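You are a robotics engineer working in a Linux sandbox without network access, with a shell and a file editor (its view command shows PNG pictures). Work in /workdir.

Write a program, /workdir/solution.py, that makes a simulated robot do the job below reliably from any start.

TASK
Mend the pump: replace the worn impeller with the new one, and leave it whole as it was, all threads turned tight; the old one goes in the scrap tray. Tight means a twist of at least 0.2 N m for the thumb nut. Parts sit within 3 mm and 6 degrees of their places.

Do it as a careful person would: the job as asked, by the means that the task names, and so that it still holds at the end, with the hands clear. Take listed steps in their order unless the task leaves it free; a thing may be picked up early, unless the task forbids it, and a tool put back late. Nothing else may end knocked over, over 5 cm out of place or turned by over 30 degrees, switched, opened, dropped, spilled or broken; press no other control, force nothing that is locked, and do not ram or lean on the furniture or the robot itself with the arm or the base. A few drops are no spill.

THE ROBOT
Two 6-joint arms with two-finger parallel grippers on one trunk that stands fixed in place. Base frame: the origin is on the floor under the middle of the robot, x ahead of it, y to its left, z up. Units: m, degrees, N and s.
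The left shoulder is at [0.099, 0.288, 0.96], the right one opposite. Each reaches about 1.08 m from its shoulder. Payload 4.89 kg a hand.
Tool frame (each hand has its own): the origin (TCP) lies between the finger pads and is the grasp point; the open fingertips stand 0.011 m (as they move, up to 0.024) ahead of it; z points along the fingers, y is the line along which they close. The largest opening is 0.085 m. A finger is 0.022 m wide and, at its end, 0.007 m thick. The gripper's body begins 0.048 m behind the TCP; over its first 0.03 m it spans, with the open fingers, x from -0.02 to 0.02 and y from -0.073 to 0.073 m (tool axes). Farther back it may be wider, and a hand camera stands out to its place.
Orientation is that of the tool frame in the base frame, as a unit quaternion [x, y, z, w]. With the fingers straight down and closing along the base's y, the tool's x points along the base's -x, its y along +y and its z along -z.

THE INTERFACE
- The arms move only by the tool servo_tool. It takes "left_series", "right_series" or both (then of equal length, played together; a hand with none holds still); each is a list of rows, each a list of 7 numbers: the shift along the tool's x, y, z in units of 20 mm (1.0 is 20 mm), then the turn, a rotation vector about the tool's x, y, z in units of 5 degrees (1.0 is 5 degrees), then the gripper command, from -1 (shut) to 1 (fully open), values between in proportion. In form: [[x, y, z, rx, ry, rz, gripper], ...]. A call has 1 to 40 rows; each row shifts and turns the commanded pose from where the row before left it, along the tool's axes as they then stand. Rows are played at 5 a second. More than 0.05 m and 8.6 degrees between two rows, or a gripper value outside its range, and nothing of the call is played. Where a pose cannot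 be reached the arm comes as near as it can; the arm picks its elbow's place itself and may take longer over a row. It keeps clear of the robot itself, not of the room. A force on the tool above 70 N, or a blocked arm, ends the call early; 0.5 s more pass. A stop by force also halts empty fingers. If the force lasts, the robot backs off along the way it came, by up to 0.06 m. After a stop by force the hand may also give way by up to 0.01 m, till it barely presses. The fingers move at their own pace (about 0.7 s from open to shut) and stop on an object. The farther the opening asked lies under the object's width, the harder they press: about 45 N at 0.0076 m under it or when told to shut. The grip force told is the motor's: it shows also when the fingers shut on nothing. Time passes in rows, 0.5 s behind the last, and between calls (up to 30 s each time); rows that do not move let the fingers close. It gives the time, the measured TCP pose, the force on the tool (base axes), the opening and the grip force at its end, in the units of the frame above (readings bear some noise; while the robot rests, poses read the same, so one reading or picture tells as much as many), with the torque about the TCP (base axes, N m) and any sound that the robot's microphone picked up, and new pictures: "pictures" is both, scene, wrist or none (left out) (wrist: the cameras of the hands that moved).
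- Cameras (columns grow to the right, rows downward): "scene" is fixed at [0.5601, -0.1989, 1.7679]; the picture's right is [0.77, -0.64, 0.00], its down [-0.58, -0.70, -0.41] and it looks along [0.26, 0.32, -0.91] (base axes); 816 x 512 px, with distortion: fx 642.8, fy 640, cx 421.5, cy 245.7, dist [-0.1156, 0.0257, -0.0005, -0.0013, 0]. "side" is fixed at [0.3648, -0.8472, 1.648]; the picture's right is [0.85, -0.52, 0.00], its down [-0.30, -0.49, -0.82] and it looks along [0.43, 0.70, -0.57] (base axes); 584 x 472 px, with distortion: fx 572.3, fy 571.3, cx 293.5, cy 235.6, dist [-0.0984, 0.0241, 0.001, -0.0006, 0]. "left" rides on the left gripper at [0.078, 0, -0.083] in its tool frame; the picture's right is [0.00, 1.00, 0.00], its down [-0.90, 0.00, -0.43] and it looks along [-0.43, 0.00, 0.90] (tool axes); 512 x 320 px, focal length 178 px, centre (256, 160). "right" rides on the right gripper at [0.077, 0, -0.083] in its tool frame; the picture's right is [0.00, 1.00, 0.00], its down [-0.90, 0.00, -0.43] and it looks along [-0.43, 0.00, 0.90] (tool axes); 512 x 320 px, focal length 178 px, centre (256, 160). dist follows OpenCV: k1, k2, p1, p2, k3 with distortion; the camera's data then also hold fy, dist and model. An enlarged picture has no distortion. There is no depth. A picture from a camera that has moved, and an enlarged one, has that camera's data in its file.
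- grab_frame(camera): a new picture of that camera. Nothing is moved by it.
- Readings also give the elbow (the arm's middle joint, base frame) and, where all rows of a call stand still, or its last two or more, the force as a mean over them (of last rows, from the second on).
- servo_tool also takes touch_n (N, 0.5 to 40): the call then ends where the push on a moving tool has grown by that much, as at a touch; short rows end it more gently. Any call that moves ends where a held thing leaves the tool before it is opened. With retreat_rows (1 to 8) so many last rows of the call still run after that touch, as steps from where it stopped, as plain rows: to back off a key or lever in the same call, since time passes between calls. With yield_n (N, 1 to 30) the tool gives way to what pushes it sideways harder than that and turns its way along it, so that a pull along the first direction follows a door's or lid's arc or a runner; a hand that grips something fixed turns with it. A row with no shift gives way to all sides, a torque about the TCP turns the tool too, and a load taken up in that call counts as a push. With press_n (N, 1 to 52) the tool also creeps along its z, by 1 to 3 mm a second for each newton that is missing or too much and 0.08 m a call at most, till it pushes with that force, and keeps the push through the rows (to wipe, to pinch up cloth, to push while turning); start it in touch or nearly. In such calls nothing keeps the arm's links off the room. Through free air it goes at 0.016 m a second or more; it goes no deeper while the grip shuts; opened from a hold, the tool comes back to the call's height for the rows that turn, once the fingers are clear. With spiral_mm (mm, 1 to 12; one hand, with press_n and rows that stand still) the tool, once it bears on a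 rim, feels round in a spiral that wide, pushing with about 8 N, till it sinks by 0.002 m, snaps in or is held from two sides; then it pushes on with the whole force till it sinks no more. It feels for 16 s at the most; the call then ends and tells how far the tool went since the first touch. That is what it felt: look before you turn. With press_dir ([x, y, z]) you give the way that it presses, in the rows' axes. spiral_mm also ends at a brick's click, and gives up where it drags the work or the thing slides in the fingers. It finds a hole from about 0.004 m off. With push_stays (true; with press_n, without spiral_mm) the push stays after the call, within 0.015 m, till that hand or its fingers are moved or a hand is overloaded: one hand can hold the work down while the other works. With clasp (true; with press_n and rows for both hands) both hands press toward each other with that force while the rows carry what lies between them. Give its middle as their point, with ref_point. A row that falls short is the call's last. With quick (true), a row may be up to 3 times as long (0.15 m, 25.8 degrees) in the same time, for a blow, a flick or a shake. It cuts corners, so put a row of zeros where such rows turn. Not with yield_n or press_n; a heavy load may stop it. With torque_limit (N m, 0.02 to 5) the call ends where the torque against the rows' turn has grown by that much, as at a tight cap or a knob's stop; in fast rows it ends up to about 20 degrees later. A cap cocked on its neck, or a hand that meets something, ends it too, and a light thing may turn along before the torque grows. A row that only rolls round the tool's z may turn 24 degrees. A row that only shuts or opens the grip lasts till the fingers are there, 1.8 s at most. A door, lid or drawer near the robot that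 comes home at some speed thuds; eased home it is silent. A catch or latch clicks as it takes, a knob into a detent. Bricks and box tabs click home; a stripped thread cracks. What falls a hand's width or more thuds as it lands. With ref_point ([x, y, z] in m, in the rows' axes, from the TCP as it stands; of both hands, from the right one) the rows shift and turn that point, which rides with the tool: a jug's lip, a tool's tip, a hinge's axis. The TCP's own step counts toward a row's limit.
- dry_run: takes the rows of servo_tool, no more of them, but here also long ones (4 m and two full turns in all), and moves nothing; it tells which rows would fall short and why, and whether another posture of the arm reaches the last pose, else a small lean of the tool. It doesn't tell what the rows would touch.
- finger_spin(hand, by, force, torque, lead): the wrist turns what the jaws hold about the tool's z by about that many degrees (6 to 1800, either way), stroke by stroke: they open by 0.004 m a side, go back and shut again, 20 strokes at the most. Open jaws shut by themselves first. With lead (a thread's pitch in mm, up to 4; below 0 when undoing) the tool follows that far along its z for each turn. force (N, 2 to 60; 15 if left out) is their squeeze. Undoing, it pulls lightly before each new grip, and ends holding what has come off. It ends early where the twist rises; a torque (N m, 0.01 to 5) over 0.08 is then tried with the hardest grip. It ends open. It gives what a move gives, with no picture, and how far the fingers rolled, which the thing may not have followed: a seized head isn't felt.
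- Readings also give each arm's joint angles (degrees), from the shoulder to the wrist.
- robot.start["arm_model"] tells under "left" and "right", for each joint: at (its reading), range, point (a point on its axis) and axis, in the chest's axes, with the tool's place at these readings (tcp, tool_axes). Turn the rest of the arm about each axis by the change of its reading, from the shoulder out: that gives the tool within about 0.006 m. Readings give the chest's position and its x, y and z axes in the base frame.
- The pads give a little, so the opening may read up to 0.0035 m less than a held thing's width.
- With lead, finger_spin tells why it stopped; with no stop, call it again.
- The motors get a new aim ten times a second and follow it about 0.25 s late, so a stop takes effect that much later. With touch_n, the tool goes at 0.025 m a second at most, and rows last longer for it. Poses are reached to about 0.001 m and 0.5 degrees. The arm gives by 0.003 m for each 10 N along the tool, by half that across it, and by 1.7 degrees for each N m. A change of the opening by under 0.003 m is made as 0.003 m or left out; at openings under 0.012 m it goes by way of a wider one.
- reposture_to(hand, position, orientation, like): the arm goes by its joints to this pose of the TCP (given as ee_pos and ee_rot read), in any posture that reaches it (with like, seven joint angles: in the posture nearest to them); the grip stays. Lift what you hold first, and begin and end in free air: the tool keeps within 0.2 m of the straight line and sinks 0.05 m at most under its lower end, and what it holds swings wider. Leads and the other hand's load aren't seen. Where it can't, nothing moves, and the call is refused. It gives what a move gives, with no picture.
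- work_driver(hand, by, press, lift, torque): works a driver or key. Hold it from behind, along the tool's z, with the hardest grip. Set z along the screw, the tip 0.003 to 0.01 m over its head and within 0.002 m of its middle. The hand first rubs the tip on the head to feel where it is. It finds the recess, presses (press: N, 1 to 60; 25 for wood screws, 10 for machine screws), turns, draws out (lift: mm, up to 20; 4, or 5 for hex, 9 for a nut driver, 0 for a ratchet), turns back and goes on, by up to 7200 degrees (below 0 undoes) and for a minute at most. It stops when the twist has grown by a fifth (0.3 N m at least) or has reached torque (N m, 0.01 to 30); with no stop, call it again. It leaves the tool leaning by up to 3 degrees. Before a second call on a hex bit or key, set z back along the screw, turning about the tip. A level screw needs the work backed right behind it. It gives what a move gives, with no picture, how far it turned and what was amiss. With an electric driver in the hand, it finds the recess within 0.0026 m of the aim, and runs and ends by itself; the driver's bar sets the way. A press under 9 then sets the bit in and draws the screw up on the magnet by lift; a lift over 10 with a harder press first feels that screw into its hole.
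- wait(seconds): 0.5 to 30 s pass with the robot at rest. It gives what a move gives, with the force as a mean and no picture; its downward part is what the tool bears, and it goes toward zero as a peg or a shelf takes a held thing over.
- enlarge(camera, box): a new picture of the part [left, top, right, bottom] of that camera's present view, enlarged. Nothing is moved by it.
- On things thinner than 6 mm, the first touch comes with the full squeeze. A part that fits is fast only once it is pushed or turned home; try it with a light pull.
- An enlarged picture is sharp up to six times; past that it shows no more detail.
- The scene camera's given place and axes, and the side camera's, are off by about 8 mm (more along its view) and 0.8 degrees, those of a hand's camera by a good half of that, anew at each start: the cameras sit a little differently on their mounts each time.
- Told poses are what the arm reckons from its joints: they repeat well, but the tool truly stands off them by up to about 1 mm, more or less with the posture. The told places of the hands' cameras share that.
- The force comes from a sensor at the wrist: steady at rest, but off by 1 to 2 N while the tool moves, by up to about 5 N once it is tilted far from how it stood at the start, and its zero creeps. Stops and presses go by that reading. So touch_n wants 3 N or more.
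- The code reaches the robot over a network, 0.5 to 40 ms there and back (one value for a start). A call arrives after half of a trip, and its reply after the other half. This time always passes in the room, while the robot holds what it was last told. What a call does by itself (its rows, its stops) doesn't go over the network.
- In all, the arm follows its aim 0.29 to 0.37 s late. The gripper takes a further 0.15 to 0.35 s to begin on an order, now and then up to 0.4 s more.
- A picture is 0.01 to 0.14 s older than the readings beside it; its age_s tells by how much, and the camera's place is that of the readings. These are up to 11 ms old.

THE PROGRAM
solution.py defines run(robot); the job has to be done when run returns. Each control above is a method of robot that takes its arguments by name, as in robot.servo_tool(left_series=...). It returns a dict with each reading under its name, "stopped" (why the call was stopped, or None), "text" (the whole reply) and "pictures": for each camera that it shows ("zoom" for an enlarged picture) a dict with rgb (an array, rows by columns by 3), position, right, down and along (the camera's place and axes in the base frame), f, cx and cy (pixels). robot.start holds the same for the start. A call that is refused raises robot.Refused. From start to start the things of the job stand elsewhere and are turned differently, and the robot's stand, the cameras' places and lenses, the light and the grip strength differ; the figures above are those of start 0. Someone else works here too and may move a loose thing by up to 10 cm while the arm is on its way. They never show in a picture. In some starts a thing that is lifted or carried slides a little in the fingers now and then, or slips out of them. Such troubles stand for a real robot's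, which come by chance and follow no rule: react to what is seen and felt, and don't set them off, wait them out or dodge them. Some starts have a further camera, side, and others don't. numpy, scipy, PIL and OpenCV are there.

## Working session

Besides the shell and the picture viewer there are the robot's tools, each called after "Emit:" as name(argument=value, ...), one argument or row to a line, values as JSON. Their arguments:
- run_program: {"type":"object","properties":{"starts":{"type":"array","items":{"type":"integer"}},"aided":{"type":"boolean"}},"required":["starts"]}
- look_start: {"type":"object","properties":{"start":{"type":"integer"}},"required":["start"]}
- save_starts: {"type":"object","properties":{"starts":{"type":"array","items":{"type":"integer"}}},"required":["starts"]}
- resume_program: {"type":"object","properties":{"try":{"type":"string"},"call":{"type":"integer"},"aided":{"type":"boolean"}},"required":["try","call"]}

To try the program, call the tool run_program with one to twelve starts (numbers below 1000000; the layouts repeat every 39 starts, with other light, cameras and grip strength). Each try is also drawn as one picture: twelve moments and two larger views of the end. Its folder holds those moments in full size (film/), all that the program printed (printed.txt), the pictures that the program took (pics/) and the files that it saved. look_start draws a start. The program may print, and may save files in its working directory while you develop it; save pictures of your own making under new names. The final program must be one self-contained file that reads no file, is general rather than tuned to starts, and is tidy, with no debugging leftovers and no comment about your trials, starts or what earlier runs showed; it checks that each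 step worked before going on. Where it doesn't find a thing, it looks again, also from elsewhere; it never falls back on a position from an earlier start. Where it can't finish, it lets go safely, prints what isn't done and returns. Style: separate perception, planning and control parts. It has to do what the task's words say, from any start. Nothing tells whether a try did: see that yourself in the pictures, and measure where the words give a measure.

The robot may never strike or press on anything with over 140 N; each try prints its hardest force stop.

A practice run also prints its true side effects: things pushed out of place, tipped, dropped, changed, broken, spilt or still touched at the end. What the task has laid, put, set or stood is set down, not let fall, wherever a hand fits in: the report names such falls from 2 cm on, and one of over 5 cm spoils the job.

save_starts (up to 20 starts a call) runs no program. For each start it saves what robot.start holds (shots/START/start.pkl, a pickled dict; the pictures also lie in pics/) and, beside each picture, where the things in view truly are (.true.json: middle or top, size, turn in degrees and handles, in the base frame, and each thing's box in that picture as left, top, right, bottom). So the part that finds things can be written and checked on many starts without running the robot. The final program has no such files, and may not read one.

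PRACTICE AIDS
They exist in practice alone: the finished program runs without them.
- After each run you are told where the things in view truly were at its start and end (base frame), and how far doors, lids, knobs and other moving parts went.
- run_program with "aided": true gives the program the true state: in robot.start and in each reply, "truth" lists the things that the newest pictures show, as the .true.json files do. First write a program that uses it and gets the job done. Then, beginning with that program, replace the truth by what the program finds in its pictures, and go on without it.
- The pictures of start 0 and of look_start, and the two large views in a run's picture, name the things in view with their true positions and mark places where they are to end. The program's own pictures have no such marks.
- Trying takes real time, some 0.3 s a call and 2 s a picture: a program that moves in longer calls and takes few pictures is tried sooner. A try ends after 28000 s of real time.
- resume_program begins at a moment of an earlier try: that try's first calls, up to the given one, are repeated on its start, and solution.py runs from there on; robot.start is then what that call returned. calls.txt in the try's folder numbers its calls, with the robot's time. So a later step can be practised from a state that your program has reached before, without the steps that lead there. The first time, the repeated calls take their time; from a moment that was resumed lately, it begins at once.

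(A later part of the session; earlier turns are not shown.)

```bash
cd /workdir && wc -l src/*.py dev/dbg.py && cat src/a_shapes.py
```

```text
  237 src/a_shapes.py
  422 src/b_perception.py
  248 src/c_planning.py
  146 src/d_control.py
  506 src/e_job.py
   81 dev/dbg.py
 1640 total
"""Mend the pump: swap the worn impeller for the new one and screw the pump together again.

The parts of this file: poses, the shapes of the things, perception, planning, control, the job.
Lengths are in metres and angles in degrees; only the shapes are written down in millimetres.
"""
from dataclasses import dataclass
from functools import cache, partial
from itertools import chain, product

import cv2
import numpy as np
from numpy.lib.stride_tricks import sliding_window_view
from numpy.linalg import inv, norm
from scipy.spatial.transform import Rotation

MM = 0.001


class Setback(Exception):
    """A step went wrong in a way that another attempt may mend."""


class Unfinished(Exception):
    """The job cannot be finished."""


# ======================================================================================
# Poses (4 x 4 matrices)
# ======================================================================================

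def pose(position=(0, 0, 0), turn=(0, 0, 0)):
    """The pose with this position and rotation vector."""
    matrix = np.eye(4)
    matrix[:3, :3] = Rotation.from_rotvec(np.radians(turn)).as_matrix()
    matrix[:3, 3] = position
    return matrix


def upright(position=(0, 0, 0), yaw=0.0):
    return pose(position, (0, 0, yaw))


def levelled(matrix, height=None):
    """The upright pose with the same yaw and position, or at another height."""
    return upright((*matrix[:2, 3], matrix[2, 3] if height is None else height), yaw_of(matrix))


def raised(matrix, height):
    return pose((0, 0, height)) @ matrix


def nudged(matrix, change):
    """The pose shifted by change[:3] and turned about its own origin by change[3:], in outer axes."""
    result = pose(turn=change[3:]) @ matrix
    result[:3, 3] = matrix[:3, 3] + change[:3]
    return result


def apply(matrix, points):
    return np.asarray(points) @ matrix[:3, :3].T + matrix[:3, 3]


def turn_of(matrix):
    return np.degrees(Rotation.from_matrix(matrix[:3, :3]).as_rotvec())


def yaw_of(matrix):
    """The turn about the vertical, judged by the y axis, which a tilted hand keeps level."""
    return np.degrees(np.arctan2(-matrix[0, 1], matrix[1, 1]))


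def tilt_of(tool):
    """How far a hand is tilted about its closing line, its tips forward and its camera down."""
    return np.degrees(np.arctan2(-tool[2, 0], -tool[2, 2]))


def lean_of(matrix):
    """The angle between the z axis and straight up."""
    return np.degrees(np.arccos(np.clip(matrix[2, 2], -1, 1)))


def apart(first, second):
    """The level distance between two poses."""
    return norm(first[:2, 3] - second[:2, 3])


def wrapped(angle, period=360.0):
    return (angle + period / 2) % period - period / 2


# ======================================================================================
# Shapes (origin in the middle of the foot, z up)
# ======================================================================================

def arc(z, radius, centre=(0, 0), span=(0, 360)):
    """Points on a level arc, as rows of x, y, z and heading."""
    count = max(int(np.ptp(span) / 22), int(radius * np.radians(np.ptp(span)) / 2.5))
    angles = span[0] + (np.arange(count) + 0.5) / count * np.ptp(span)
    return np.c_[centre[0] + radius * np.cos(np.radians(angles)),
                 centre[1] + radius * np.sin(np.radians(angles)), np.full(count, z), angles + 90]


def lines(z, *corners, spacing=2.5):
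    """Points on level lines from corner to corner, as rows of x, y, z and heading."""
    rows = []
    for start, end in zip(np.array(corners[:-1], float), np.array(corners[1:], float)):
        count = max(3, int(norm(end - start) / spacing))
        heading = np.degrees(np.arctan2(end[1] - start[1], end[0] - start[0]))
        rows += [[*(start + (i + 0.5) / count * (end - start)), z, heading] for i in range(count)]
    return np.array(rows)


def rectangle(z, half_x, half_y, corner=0.0, spacing=2.5):
    """Points on the straight sides of a level rectangle whose corners may be rounded."""
    x, y = half_x - corner, half_y - corner
    return around(2, lines(z, (half_x, -y), (half_x, y), spacing=spacing),
                  lines(z, (-x, half_y), (x, half_y), spacing=spacing))


def around(count, *edges):
    """These edges repeated evenly round the z axis."""
    edges = np.vstack(edges)
    return np.vstack([np.c_[apply(upright(yaw=yaw), edges[:, :3]), edges[:, 3] + yaw]
                      for yaw in np.arange(count) * 360 / count])


def hidden_by_solids(solids, points, eye):
    """Which points have one of these upright cylinders between them and the eye."""
    start, way = points[:, None], (eye - points)[:, None]
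    rise = np.where(abs(way[..., 2]) < 1e-6, 1e-6, way[..., 2])
    ends = (solids[:, 3] + 0.3 * MM - start[..., 2]) / rise, (solids[:, 4] - 0.3 * MM - start[..., 2]) / rise
    enter, leave = np.maximum(np.minimum(*ends), 0), np.maximum(*ends)
    to_axis = solids[:, :2] - start[..., :2]
    nearest = (to_axis * way[..., :2]).sum(-1) / ((way[..., :2] ** 2).sum(-1) + 1e-12)
    nearest = np.minimum(np.maximum(nearest, enter), leave)
    miss = norm(to_axis - nearest[..., None] * way[..., :2], axis=-1)
    return ((leave > enter) & (miss < solids[:, 2] - 0.4 * MM)).any(1)


class Shape:
    """What is known of a kind of thing: its sharp edges, its bulk and how it is held.

    solids: upright cylinders (x, y, radius, bottom, top) that stand for its bulk.
    period: the turn after which it looks the same; 0 for a round thing.
    pinches: how thick it is where the fingers take it, and the height of their tips; from above, from beneath.
    face, redness: points on its surface and the range of log(red / green) there.
    softness: how far its edges may seem to be off.
    """

    def __init__(self, edges, solids, period, pinches=((0, 0),), face=None, redness=None, softness=0.35):
        edges = np.vstack(edges)
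        self.points = edges[:, :3] * MM
        self.headings = edges[:, 3]
        self.tangents = np.c_[np.cos(np.radians(self.headings)), np.sin(np.radians(self.headings)),
                              np.zeros(len(edges))]
        self.solids = np.array(solids, float) * MM
        self.radius = norm(self.points[:, :2], axis=1).max()
        self.height = self.solids[:, 4].max()
        self.middle = np.array([0, 0, self.height / 2])
        self.period = period
        self.pinches = np.array(pinches) * MM
        self.width = self.pinches[0, 0]
        self.face = None if face is None else face[:, :3] * MM
        self.redness = redness
        self.softness = softness * MM

    def pinch(self, grip):
        """The thickness and tip height for a tool at this pose in the shape's frame."""
        return self.pinches[-1 if grip[2, 2] > 0 else 0]

    def shows(self, points, place, eye):
        """Which of its own points the shape at this pose does not hide from the eye."""
        return ~hidden_by_solids(self.solids, points, apply(inv(place), eye))

    def resting(self, attitude, position):
        """The pose with this attitude, the middle over the position and the lowest point at its height."""
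        offset = [*apply(attitude, self.middle)[:2], apply(attitude, self.points)[:, 2].min()]
        return pose(position - offset) @ attitude


def lifted(edges, x=0, y=0, z=0):
    return [edge + [x, y, z, 0] for edge in edges]


def stacked(solids, x=0, y=0, z=0):
    return [np.add(solid, [x, y, 0, z, z]) for solid in solids]


# Where the parts sit in the pump, whose spout points along its -x.
STUD_Y, STUD_TOP = 60, 90.5
IMPELLER_Z, PLATE_Z, COVER_Z, NUT_Z = 51.8, 62, 71, 76

NUT_EDGES = [arc(17.5, 13.05), arc(17.5, 3.2), arc(6.7, 13.4)]
NUT_SOLIDS = [(0, 0, 13.2, 6.7, 17.5), (0, 0, 7, 0, 6.7)]
COVER_EDGES = [arc(49.8, 17.05), arc(45.9, 21.05), arc(4.5, 40.05),
               around(2, arc(4.9, 10.35, (0, STUD_Y), (-30, 210)),
                      lines(4.9, (8.1, 41), (8.1, 52)), lines(4.9, (-8.1, 41), (-8.1, 52)))]
SPOUT_EDGES = [lines(34.2, (-25, y), (-43, y), spacing=1) for y in (-11.8, 11.8)] + [
    lines(z, (x, -4), (x, 4), spacing=1) for x, z in ((-44.8, 47.5), (-47.5, 47.5), (-52, 45.7))]
COVER_SOLIDS = [(0, 0, 40, 0, 4.5), (0, 0, 21, 4.5, 45.9), (0, 0, 17, 45.9, 49.8),
                (-26, 0, 10.5, 23, 45), (-34, 0, 10.5, 23, 45), (-42, 0, 10.5, 23, 45),
                (0, STUD_Y, 10.3, 0, 4.5), (0, -STUD_Y, 10.3, 0, 4.5)]
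IMPELLER_EDGES = [arc(0, 27), arc(2.7, 27), arc(28, 8.85), rectangle(28, 3.3, 3.3, spacing=1.5),
                  around(4, lines(14, (8.2, 10.2), (18.1, 20.1)), lines(14, (10.2, 8.2), (20.1, 18.1)))]
IMPELLER_SOLIDS = [(0, 0, 27, 0, 2.7), (0, 0, 8.85, 2.7, 28)]
BODY_EDGES = [rectangle(8, 80, 95, spacing=6),
              around(2, arc(10.7, 3.95, (68, 83)), arc(10.7, 3.95, (68, -83))),
              lines(8, (-50, 5.9), (-61.5, 5.9), (-61.5, 15), (-78.5, 0),
                    (-61.5, -15), (-61.5, -5.9), (-50, -5.9))]
BODY_SOLIDS = ([(0, 0, 40, 8, 67), (52, 0, 14, 8, 67), (70, 0, 12, 45, 67)]
               + [(0, y, radius, 8, top) for y in (-STUD_Y, STUD_Y) for radius, top in ((3, STUD_TOP), (10, 70))]
               + [(x, y, 36, 0, 8) for x in (-54, 0, 54) for y in (-68, -23, 23, 68)])
IMPELLER_FACE = np.vstack([arc(28, 6.8), arc(0, 15)])

NUT = Shape(NUT_EDGES + [arc(0.4, 7), arc(0, 4.2), arc(6.7, 7.05)], NUT_SOLIDS, 0, [(26.4, 5), (26.4, 16)])
COVER = Shape(COVER_EDGES + SPOUT_EDGES + [around(2, arc(4.9, 3.4, (0, STUD_Y))), arc(0, 39.6)], COVER_SOLIDS, 360,
              [(42, 28)])
PLATE = Shape([arc(5, 39), arc(8, 39), arc(24.2, 15.2), arc(24.2, 11.85), arc(0, 33), arc(0, 11.85)],
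              [(0, 0, 33, 0, 5), (0, 0, 39, 5, 8), (0, 0, 15.2, 8, 24.2)], 0, [(30.2, 11), (78, 18)])
NEW_IMPELLER = Shape(IMPELLER_EDGES, IMPELLER_SOLIDS, 90, [(18.2, 17), (54, 12.5)], IMPELLER_FACE, (-1, 0.32))
WORN_IMPELLER = Shape(IMPELLER_EDGES, IMPELLER_SOLIDS, 90, [(18.2, 17), (54, 12.5)], IMPELLER_FACE, (0.2, 3))
TRAY_FLOOR, TRAY_INSIDE = 4 * MM, np.array([58, 48]) * MM
TRAY = Shape([rectangle(25, 64.7, 54.7, 10, 4), rectangle(25, 62, 52, 10, 4), rectangle(5, 61, 51, 10, 6)],
             [(x, y, 2.4, 0, 25) for x, y, _, _ in rectangle(0, 63.5, 53.5, spacing=4)], 180,
             face=rectangle(4, 45, 35, spacing=10), redness=(0.55, 3), softness=1.5)
PUMP_BODY = Shape(BODY_EDGES, BODY_SOLIDS, 360)
WHOLE_PUMP = Shape(BODY_EDGES + lifted(COVER_EDGES, z=COVER_Z)
                   + lifted(NUT_EDGES[:2], y=STUD_Y, z=NUT_Z) + lifted(NUT_EDGES[:2], y=-STUD_Y, z=NUT_Z),
                   BODY_SOLIDS + stacked(COVER_SOLIDS, z=COVER_Z)
                   + stacked(NUT_SOLIDS, y=STUD_Y, z=NUT_Z) + stacked(NUT_SOLIDS, y=-STUD_Y, z=NUT_Z), 360)


def finger_tip(gap):
    """How far the finger tips stand ahead of the TCP; the fingers swing on links as they shut."""
    return min(np.sqrt(57.15 ** 2 - (gap / MM / 2 - 4.9) ** 2) - 32, 24.3) * MM
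```

```bash
cd /workdir && cat src/b_perception.py
```

```text
# ======================================================================================
# Perception
# ======================================================================================

# How far a fit may go from its guess in x, y, z and in its turns about them.
STANDING = np.array([0.02, 0.02, 0.0002, 0.02, 0.02, 10])
UNSURE_HEIGHT = np.array([0.02, 0.02, 0.02, 0.02, 0.02, 10])
UNSURE_VIEW = np.array([0.02, 0.02, 0.02, 0.7, 0.7, 10])
LOOSE = np.array([0.01, 0.01, 0.01, 10, 10, 10])
CENTRED = np.array([2e-5, 2e-5, 0.01, 10, 10, 10])
IN_FINGERS = np.array([0.003, 0.0005, 0.003, 0.3, 4, 5])
MOUNT_PLAY = np.array([0.005, 0.005, 0.007, 0.6, 0.6, 0.6])
FIXED = np.full(6, 1e-6)
GOOD_FIT = 0.5   # the share of a thing's edges that a picture has to bear out


def camera_pose(picture):
    matrix = pose(picture["position"])
    axes = np.array([picture["right"], picture["down"], picture["along"]]).T
    matrix[:3, :3] = Rotation.from_matrix(axes).as_matrix()
    return matrix


def sample(image, pixels):
    pixels = pixels.astype(np.float32)
    return cv2.remap(image, pixels[..., 0], pixels[..., 1], cv2.INTER_LINEAR, borderMode=cv2.BORDER_REPLICATE)


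def hidden_by_fingers(gap, points, eye):
    """Which points have the gripper between them and the eye; all in the tool's frame."""
    hidden = np.zeros(len(points), bool)
    for x in np.linspace(-12, 12, 7) * MM:
        share = (x - points[:, 0]) / (eye[0] - points[:, 0] + 1e-9)
        _, y, z = (points + share[:, None] * (eye - points)).T
        back = finger_tip(gap) + MM - z
        at_finger = (abs(y) > gap / 2 - MM) & (abs(y) < gap / 2 + 10 * MM + 0.7 * back)
        hidden |= (share > 0) & (share < 1) & (back > 0) & (at_finger | (z < -0.04))
    return hidden


class View:
    """A picture with the pose of its camera and, for a hand's camera, of the fingers in front of it."""

    def __init__(self, picture, frame, tool=None, gap=None):
        self.frame, self.tool, self.gap = frame, tool, gap
        self.load = None   # the shape and pose of a thing that the fingers hold
        self.focal = np.array([picture["f"], picture.get("fy", picture["f"])])
        self.centre = np.array([picture["cx"], picture["cy"]]) - 0.5
        self.distortion = picture.get("dist")
        self.image = cv2.GaussianBlur(np.asarray(picture["rgb"], np.float32), (0, 0), 0.8)
        self.size = np.array(self.image.shape[1::-1])
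        self.faintest = max(2.5 * np.median(norm(np.diff(self.image, axis=1), axis=2)), 1.0)

    def project(self, points, mount=None):
        """Pixels of these points; mount is a trial change of the camera's pose in its own axes."""
        local = apply(inv(self.frame if mount is None else self.frame @ mount), points)
        xy = np.clip(local[..., :2] / np.maximum(local[..., 2:], 1e-3), -5, 5)
        if self.distortion is not None:
            k1, k2, p1, p2, k3 = self.distortion
            x, y = xy[..., 0], xy[..., 1]
            r2 = np.minimum(x * x + y * y, 2.0)
            radial = 1 + r2 * (k1 + r2 * (k2 + r2 * k3))
            xy = np.stack([x * radial + 2 * p1 * x * y + p2 * (r2 + 2 * x * x),
                           y * radial + 2 * p2 * x * y + p1 * (r2 + 2 * y * y)], -1)
        return xy * self.focal + self.centre

    def holds(self, pixels):
        return ((pixels > 2) & (pixels < self.size - 3)).all(-1)

    def grain(self, point):
        """The size of a pixel at this point."""
        return norm(point - self.frame[:3, 3]) / self.focal[0]

    def sees(self, points):
        """Which points lie in the picture and are not behind the hand or its load."""
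        seen = self.holds(self.project(points))
        eye = self.frame[:3, 3]
        if self.tool is not None:
            seen &= ~hidden_by_fingers(self.gap, apply(inv(self.tool), points), apply(inv(self.tool), eye))
        if self.load is not None:
            shape, place = self.load
            seen &= shape.shows(apply(inv(place), points), place, eye)
        return seen

    def from_above(self, xs, ys, z, cell):
        """The picture laid onto the level plane at height z (rows along x), and where it is valid."""
        grid = np.stack([*np.meshgrid(xs, ys, indexing="ij"), np.full((len(xs), len(ys)), z)], -1)
        pixels = self.project(grid)
        blur = 0.4 * cell / self.grain(grid.mean((0, 1)))
        image = cv2.GaussianBlur(self.image, (0, 0), blur) if blur > 0.5 else self.image
        return sample(image, pixels), self.holds(pixels)


def edge_field(image, valid):
    """Per cell, the doubled direction of the edge as a vector whose length is about 1 on clear edges."""
    logs = np.log(image + 15)
    along_x, along_y = cv2.Sobel(logs, -1, 0, 1) / 8, cv2.Sobel(logs, -1, 1, 0) / 8
    energy = (along_x ** 2 + along_y ** 2).sum(2)
    field = np.dstack([(along_y ** 2 - along_x ** 2).sum(2), -2 * (along_x * along_y).sum(2)])
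    return (field * (valid / (energy + 0.06 ** 2))[..., None]).astype(np.float32)


def candidates(view, shape, guess, reach, swing, count):
    """Upright poses within reach and swing of the guess where the shape's edges match best."""
    cell = max(view.grain(guess[:3, 3]), min(reach / 20, shape.radius / 18), shape.radius / 40, reach / 400)
    pad, span = int(shape.radius / cell) + 2, int(reach / cell) + 1
    xs, ys = guess[:2, 3, None] + cell * np.arange(-span - pad, span + pad + 1)
    on_top = shape.shows(shape.points, upright(), (0, 0, 10))
    points, headings = shape.points[on_top], shape.headings[on_top]
    levels = np.round(points[:, 2] / (2 * MM)) * 2 * MM
    fields = {z: edge_field(*view.from_above(xs, ys, guess[2, 3] + z, cell)) for z in np.unique(levels)}
    swing = min(swing, shape.period / 2)
    steps = int(np.ceil(np.radians(swing) * shape.radius / (1.4 * cell)))
    yaws = yaw_of(guess) + np.arange(-steps, steps + 1) * swing / max(steps, 1)
    best = np.full((2 * span + 1,) * 2, -np.inf)
    best_yaw = np.zeros_like(best)
    for yaw in yaws:
        cells = np.round(apply(upright(yaw=yaw), points)[:, :2] / cell).astype(int) + pad
        doubled = np.radians(2 * (headings + yaw))
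        score = 0
        for z, field in fields.items():
            kernel = np.zeros((2 * pad + 1, 2 * pad + 1, 2), np.float32)
            np.add.at(kernel, tuple(cells[levels == z].T), np.c_[np.cos(doubled), np.sin(doubled)][levels == z])
            score = score + cv2.matchTemplate(field, kernel, cv2.TM_CCORR)
        best_yaw[score > best] = yaw
        best = np.maximum(best, score)
    found = []
    for _ in range(count):
        i, j = np.unravel_index(best.argmax(), best.shape)
        if best[i, j] > 0:
            found.append(upright((xs[i + pad], ys[j + pad], guess[2, 3]), best_yaw[i, j]))
        best[max(i - 4, 0):i + 5, max(j - 4, 0):j + 5] = -np.inf
    return found, cell


@cache
def attitudes(shape):
    """Turns that cover every way in which the shape may lie."""
    return [upright(yaw=yaw) @ pose(turn=(0, lean, 0)) @ upright(yaw=spin - yaw)
            for lean in range(0, 181, 15) for spin in range(0, shape.period or 1, 15)
            for yaw in np.linspace(0, 360, int(20 * np.sin(np.radians(lean))) + 1, endpoint=False)]


def tumbled_candidates(view, shape, position, count):
    """The poses, in any attitude and resting near the position, where the edges match best; with their scores."""
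    def cast(points):
        return (eye + (points - eye) * (level - eye[2]) / (points[:, 2:] - eye[2]))[:, :2]

    cell, pad, span = shape.radius / 13, 20, 24
    eye, level = view.frame[:3, 3], position[2] + shape.height / 2
    xs, ys = position[:2, None] + cell * np.arange(-span - pad, span + pad + 1)
    field = cv2.GaussianBlur(edge_field(*view.from_above(xs, ys, level, cell)), (0, 0), 0.7)
    places = [shape.resting(attitude, position) for attitude in attitudes(shape)]
    kernels = np.zeros((len(places), 2 * pad + 1, 2 * pad + 1, 2), np.float32)
    for kernel, place in zip(kernels, places):
        seen = shape.shows(shape.points, place, eye)
        points = cast(apply(place, shape.points[seen]))
        along = cast(apply(place, (shape.points + MM * shape.tangents)[seen])) - points
        doubled = 2 * np.arctan2(along[:, 1], along[:, 0])
        cells = np.clip(np.round((points - position[:2]) / cell).astype(int) + pad, 0, 2 * pad)
        kernel[tuple(cells.T)] = np.c_[np.cos(doubled), np.sin(doubled)]
        kernel /= norm(kernel)
    windows = sliding_window_view(field, kernels.shape[1:]).reshape((2 * span + 1) ** 2, -1)
    scores = kernels.reshape(len(places), -1) @ windows.T
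    shifts = cell * (np.array(np.divmod(scores.argmax(1), 2 * span + 1)).T - span)
    return [(scores[i].max(), pose((*shifts[i], 0)) @ places[i]) for i in np.argsort(-scores.max(1))[:count]]


@dataclass
class Match:
    """Edge points of a shape, paired with the edges that a view shows near them."""
    view: View
    points: np.ndarray
    pixels: np.ndarray
    normals: np.ndarray
    weights: np.ndarray
    share: float      # of the visible edge points that are borne out
    evidence: float   # for the pose: the points that are borne out, set against those that are not


def match(view, shape, place, window):
    """Look across each visible edge of the shape, window pixels either way, for an edge in the picture."""
    world = apply(place, shape.points)
    seen = view.sees(world) & shape.shows(shape.points, place, view.frame[:3, 3])
    pixels = view.project(world)
    tangents = view.project(apply(place, shape.points + 1e-5 * shape.tangents)) - pixels
    tangents /= norm(tangents, axis=1, keepdims=True) + 1e-12
    normals = tangents[:, ::-1] * [-1, 1]
    steps = np.arange(-window - 1.5, window + 1.6, 0.5)
    line = pixels[:, None] + steps[:, None] * normals[:, None]
    before, after = sample(view.image, line - tangents[:, None]), sample(view.image, line + tangents[:, None])
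    profile = (before + 2 * sample(view.image, line) + after) / 4
    slope = norm(profile[:, 2:] - profile[:, :-2], axis=2)
    sideways = norm(after - before, axis=2)[:, 2:-2] / 2
    left, peak, right = slope[:, :-2], slope[:, 1:-1], slope[:, 2:]
    offset = steps[2:-2] + 0.25 * (left - right) / np.minimum(left - 2 * peak + right, -1e-6)
    is_edge = (peak > left) & (peak >= right) & (peak > view.faintest) & (sideways < 0.5 * peak)
    strength = peak / (peak + 3 * view.faintest)
    rows = np.arange(len(pixels))
    choice = np.where(is_edge, strength * np.exp(-1.1 * np.minimum(offset / window, 9) ** 2), 0).argmax(1)
    offset, kept = offset[rows, choice], seen & is_edge[rows, choice]
    borne_out = (kept & (abs(offset) < max(1.0, shape.softness / view.grain(place[:3, 3])))).sum()
    return Match(view, shape.points[kept], (pixels + offset[:, None] * normals)[kept], normals[kept],
                 strength[rows, choice][kept], borne_out / max(seen.sum(), 0.3 * len(seen)),
                 borne_out - 0.5 * (seen.sum() - borne_out))


def adjust(matches, guess, play, change, tolerance):
    """Robust least squares for a change of the thing's pose (and, with 12 numbers, of the camera's mount)."""
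    def errors(values):
        place = nudged(guess, values[:6])
        mount = pose(values[6:9], values[9:]) if len(values) > 6 else None
        return np.concatenate([((m.view.project(apply(place, m.points), mount) - m.pixels) * m.normals).sum(1)
                               for m in matches])

    strengths = np.concatenate([m.weights for m in matches])
    units = np.tile([1e-5, 1e-5, 1e-5, 0.01, 0.01, 0.01], len(play) // 6)
    for _ in range(4):
        error = errors(change)
        slopes = np.array([(errors(change + step) - error) / step.sum() for step in np.diag(units)]).T * play
        weights = strengths / (1 + (error / tolerance) ** 2) / (4 * tolerance) ** 2
        normal = slopes.T @ (slopes * weights[:, None]) + np.eye(len(play))
        change = change - play * np.linalg.solve(normal, slopes.T @ (weights * error) + change / play)
    return change


@dataclass
class Fit:
    place: np.ndarray
    share: float
    evidence: float


def fit(views, shape, guess, play, doubt):
    """The pose near the guess, which is off by about doubt, that fits the pictures."""
    change, grain = np.zeros(6), views[0].grain(guess[:3, 3])
    if not shape.period and abs(guess[2, 2]) > 0.9:
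        play = np.r_[play[:5], FIXED[5]]
    for window in np.geomspace(max((doubt + 2 * shape.softness) / grain, 2.0), 1.5, 8):
        matches = [match(view, shape, nudged(guess, change), window) for view in views]
        change = adjust(matches, guess, play, change, max(0.3, window / 4))
    place = nudged(guess, change)
    matches = [match(view, shape, place, max(2.5, shape.softness / grain)) for view in views]
    return Fit(place, np.mean([m.share for m in matches]), sum(m.evidence for m in matches))


def best_of(fits):
    """The pose with the most evidence among the good fits, or None."""
    return max((each for each in fits if each.share > GOOD_FIT), key=lambda each: each.evidence,
               default=Fit(None, 0, 0)).place


def has_colour(view, shape, place):
    face = [] if shape.face is None else shape.face[shape.shows(shape.face, place, view.frame[:3, 3])]
    if len(face) == 0:
        return True
    colours = sample(view.image, view.project(apply(place, face))[None])[0]
    return shape.redness[0] < np.median(np.log((colours[:, 0] + 8) / (colours[:, 1] + 8))) < shape.redness[1]


def find(view, shape, guess, reach, swing=180, play=STANDING, allowed=lambda place: True, count=5):
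    """The pose of the shape within reach of the guess, or None if the view does not show it."""
    starts, cell = candidates(view, shape, guess, reach, swing, count)
    if shape.period == 360 and swing >= 180:
        starts += [start @ upright(yaw=180) for start in starts[:2]]
    fits = [fit([view], shape, start, play, 1.2 * cell) for start in [guess, *starts]]
    return best_of(each for each in fits if allowed(each.place) and has_colour(view, shape, each.place))


def find_tumbled(views, shape, centre, reach, heights, allowed=lambda place: True):
    """The pose of the shape, however it lies, within reach of the centre and near one of the heights; or None."""
    steps = 3.6 * shape.radius * np.arange(-(tiles := round(reach / (3.6 * shape.radius))), tiles + 1)
    positions = [np.r_[centre[:2] + (x, y), z] for x, y, z in product(steps, steps, heights)]
    scored = [each for view, position in product(views, positions) if view.holds(view.project(position))
              for each in tumbled_candidates(view, shape, position, 4 if tiles else 12) if allowed(each[1])]
    scored.sort(key=lambda each: -each[0])
    fits = [fit(views, shape, start, LOOSE, 0.2 * shape.radius) for _, start in scored[:24]]
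    return best_of(each for each in fits if allowed(each.place) and has_colour(views[0], shape, each.place))


def find_pump(view, guess, reach, swing=180):
    """The pose of the whole pump in a view whose own pose is known only roughly; or None."""
    step = 0.06 * norm(view.frame[:3, 3] - guess[:3, 3])
    for rise in (0, 1, -1, 2, -2, 3, -3):
        place = find(view, WHOLE_PUMP, raised(guess, rise * step), reach, swing, UNSURE_VIEW, count=4)
        if place is not None:
            return find(view, WHOLE_PUMP, levelled(place), step, 3, UNSURE_VIEW, count=2)
    return None


def calibrate(views, shape, places, guess, play):
    """The thing's pose and the correction of the camera's mount that fit all views at once.

    places holds the pose that each view gives on its own. The views are corrected in place.
    """
    play = np.r_[play, MOUNT_PLAY]
    matches = [match(view, shape, place, 2) for view, place in zip(views, places)]
    change = np.zeros(12)
    for tolerance in (20, 5, 1):
        change = adjust(matches, guess, play, change, tolerance)
    told = [view.frame for view in views]
    for window in (4, 2, 1.5, 1.5):
        mount = pose(change[6:9], change[9:])
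        for view, frame in zip(views, told):
            view.frame = frame @ mount
        matches = [match(view, shape, nudged(guess, change[:6]), window) for view in views]
        for view, frame in zip(views, told):
            view.frame = frame
        change = adjust(matches, guess, play, change, max(0.3, window / 4))
    return nudged(guess, change[:6]), pose(change[6:9], change[9:]), np.mean([m.share for m in matches])


def find_in_fingers(view, shape, hold):
    """The pose of a held thing in the tool's frame, allowing for its having slid or swung between the pads."""
    def best_fits(starts, count):
        fits = [fit([view], shape, start, 2 * IN_FINGERS, 3 * MM) for start in starts]
        return sorted(fits, key=lambda each: -each.share)[:count]

    pinch = pose((0, 0, finger_tip(view.gap) - 6 * MM))
    slides = product((-8, -4, 0, 4, 8), (-4, 0, 4, 8), (-24, -16, -8, 0, 8, 16, 24))
    fits = best_fits([pinch @ pose((x * MM, 0, z * MM), (0, swing, 0)) @ inv(pinch) @ hold for x, z, swing in slides], 3)
    if shape.period:
        starts = [hold] + [each.place for each in fits]
        fits = best_fits([start @ upright(yaw=yaw) for start in starts for yaw in range(-30, 31, 5)], 1)
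    unmoved = fit([view], shape, hold, IN_FINGERS, 2 * MM)
    return best_of([fits[0] if fits[0].share > unmoved.share + 0.06 else unmoved])


class FixedCamera:
    def __init__(self, robot, name):
        self.robot, self.name = robot, name
        self.frame = camera_pose(robot.start["pictures"][name])

    def view(self):
        return View(self.robot.grab_frame(camera=self.name)["pictures"][self.name], self.frame)


class HandCamera:
    """A hand's camera. Its told pose is corrected for the play of its mount and the bias of the arm's readings."""

    def __init__(self, robot, arm):
        self.robot, self.arm = robot, arm
        self.lens = robot.grab_frame(camera=arm.side)["pictures"][arm.side]
        self.in_tool = inv(arm.tool) @ camera_pose(self.lens)
        self.mount, self.bias = np.eye(4), np.eye(4)

    def view(self, shape=None, place=None, margin=0.0):
        """The whole picture, or an enlarged one round a shape at a pose."""
        if shape is None:
            picture = self.robot.grab_frame(camera=self.arm.side)["pictures"][self.arm.side]
        else:
            picture = self.robot.enlarge(camera=self.arm.side, box=self._box(shape, place, margin))["pictures"]["zoom"]
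        view = View(picture, self.bias @ camera_pose(picture) @ self.mount, self.arm.tool, self.arm.gap)
        if self.arm.load is not None and self.arm.load.shape is not shape:
            view.load = self.arm.load.shape, self.arm.tool @ self.arm.hold
        return view

    def view_of_load(self):
        """An enlarged view of the held thing, in the tool's frame."""
        view = self.view(self.arm.load.shape, self.arm.tool @ self.arm.hold, 10 * MM)
        view.frame, view.tool = self.in_tool @ self.mount, np.eye(4)
        return view

    def _box(self, shape, place, margin):
        whole = View(self.lens, self.arm.tool @ self.in_tool @ self.mount)
        pixels = whole.project(apply(place, np.vstack([shape.points, shape.points * [-1, -1, 1]])))
        wanted = np.ptp(pixels, axis=0) + 2 * margin / whole.grain(place[:3, 3])
        size = whole.size * np.clip((wanted / whole.size).max(), 1 / 6, 1)
        corner = np.clip((pixels.min(0) + pixels.max(0) - size) / 2, 0, whole.size - size)
        return [int(round(value)) for value in (*corner, *(corner + size))]

    def learn_bias(self, views):
        """From views all round the tool's axis, part the camera's fixed offset from the readings' bias."""
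        terms = np.vstack([np.c_[view.tool[:3, :3], np.eye(3)[:, :2]] for view in views])
        offsets = np.concatenate([view.frame[:3, 3] - view.tool[:3, 3] for view in views])
        solution = np.linalg.lstsq(terms, offsets, rcond=None)[0]
        turns = Rotation.from_matrix([(inv(view.tool) @ view.frame)[:3, :3] for view in views])
        self.in_tool = pose(solution[:3], np.degrees(turns.mean().as_rotvec()))
        self.bias = pose((-solution[3], -solution[4], 0))
        for view in views:
            view.frame = self.bias @ view.frame


class Bench:
    """A map of the bench top: where it is bare, and where things stand that are no part of the job."""

    CELL = 0.005

    def __init__(self, view, pump, things):
        self.height = pump[2, 3]
        self.xs = pump[0, 3] + np.arange(-0.5, 0.5, self.CELL)
        self.ys = np.arange(-0.9, 0.9, self.CELL)
        self.cells = np.stack(np.meshgrid(self.xs, self.ys, indexing="ij"), -1)
        image, valid = view.from_above(self.xs, self.ys, self.height, self.CELL)
        red, green, blue = np.log(image + 8).transpose(2, 0, 1)
        colour = np.dstack([red - green, blue - green, green])
        round_pump = valid & (abs(norm(self.cells - pump[:2, 3], axis=2) - 0.18) < 0.05)
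        alike = valid & (abs(colour - np.median(colour[round_pump], 0)) < [0.08, 0.105, 0.5]).all(2)
        alike = cv2.morphologyEx(alike.astype(np.uint8), cv2.MORPH_OPEN, np.ones((3, 3), np.uint8))
        _, labels = cv2.connectedComponents(alike, connectivity=4)
        bare = labels == np.bincount(labels[round_pump & (labels > 0)]).argmax()
        self.top = cv2.fillConvexPoly(np.zeros_like(alike), cv2.convexHull(cv2.findNonZero(bare.astype(np.uint8))), 1)
        for thing in things:
            near = norm(self.cells - thing.place[:2, 3], axis=2) < thing.shape.radius + 0.03
            bare |= near & (self.top > 0)
        bare = cv2.morphologyEx(bare.astype(np.uint8), cv2.MORPH_CLOSE, np.ones((3, 3), np.uint8))
        self.room = cv2.distanceTransform(bare, cv2.DIST_L2, 5) * self.CELL
        self.inland = cv2.distanceTransform(self.top, cv2.DIST_L2, 5) * self.CELL
        strange = cv2.morphologyEx(self.top & (1 - bare), cv2.MORPH_OPEN, np.ones((5, 5), np.uint8))
        rim = self.cells[(strange > 0) & (cv2.erode(strange, np.ones((3, 3), np.uint8)) == 0)][::2]
        self.strangers = np.c_[rim, np.full(len(rim), self.CELL), np.full(len(rim), self.height + 0.12)]

    def keep_off(self, place, radius):
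        """Note that something unknown is in the way here."""
        self.room = np.minimum(self.room, norm(self.cells - place[:2, 3], axis=2) - radius)

    def carries(self, place):
        """Whether the pose lies over the bench top."""
        nearest = abs(self.xs - place[0, 3]).argmin(), abs(self.ys - place[1, 3]).argmin()
        return bool(self.top[nearest])
```

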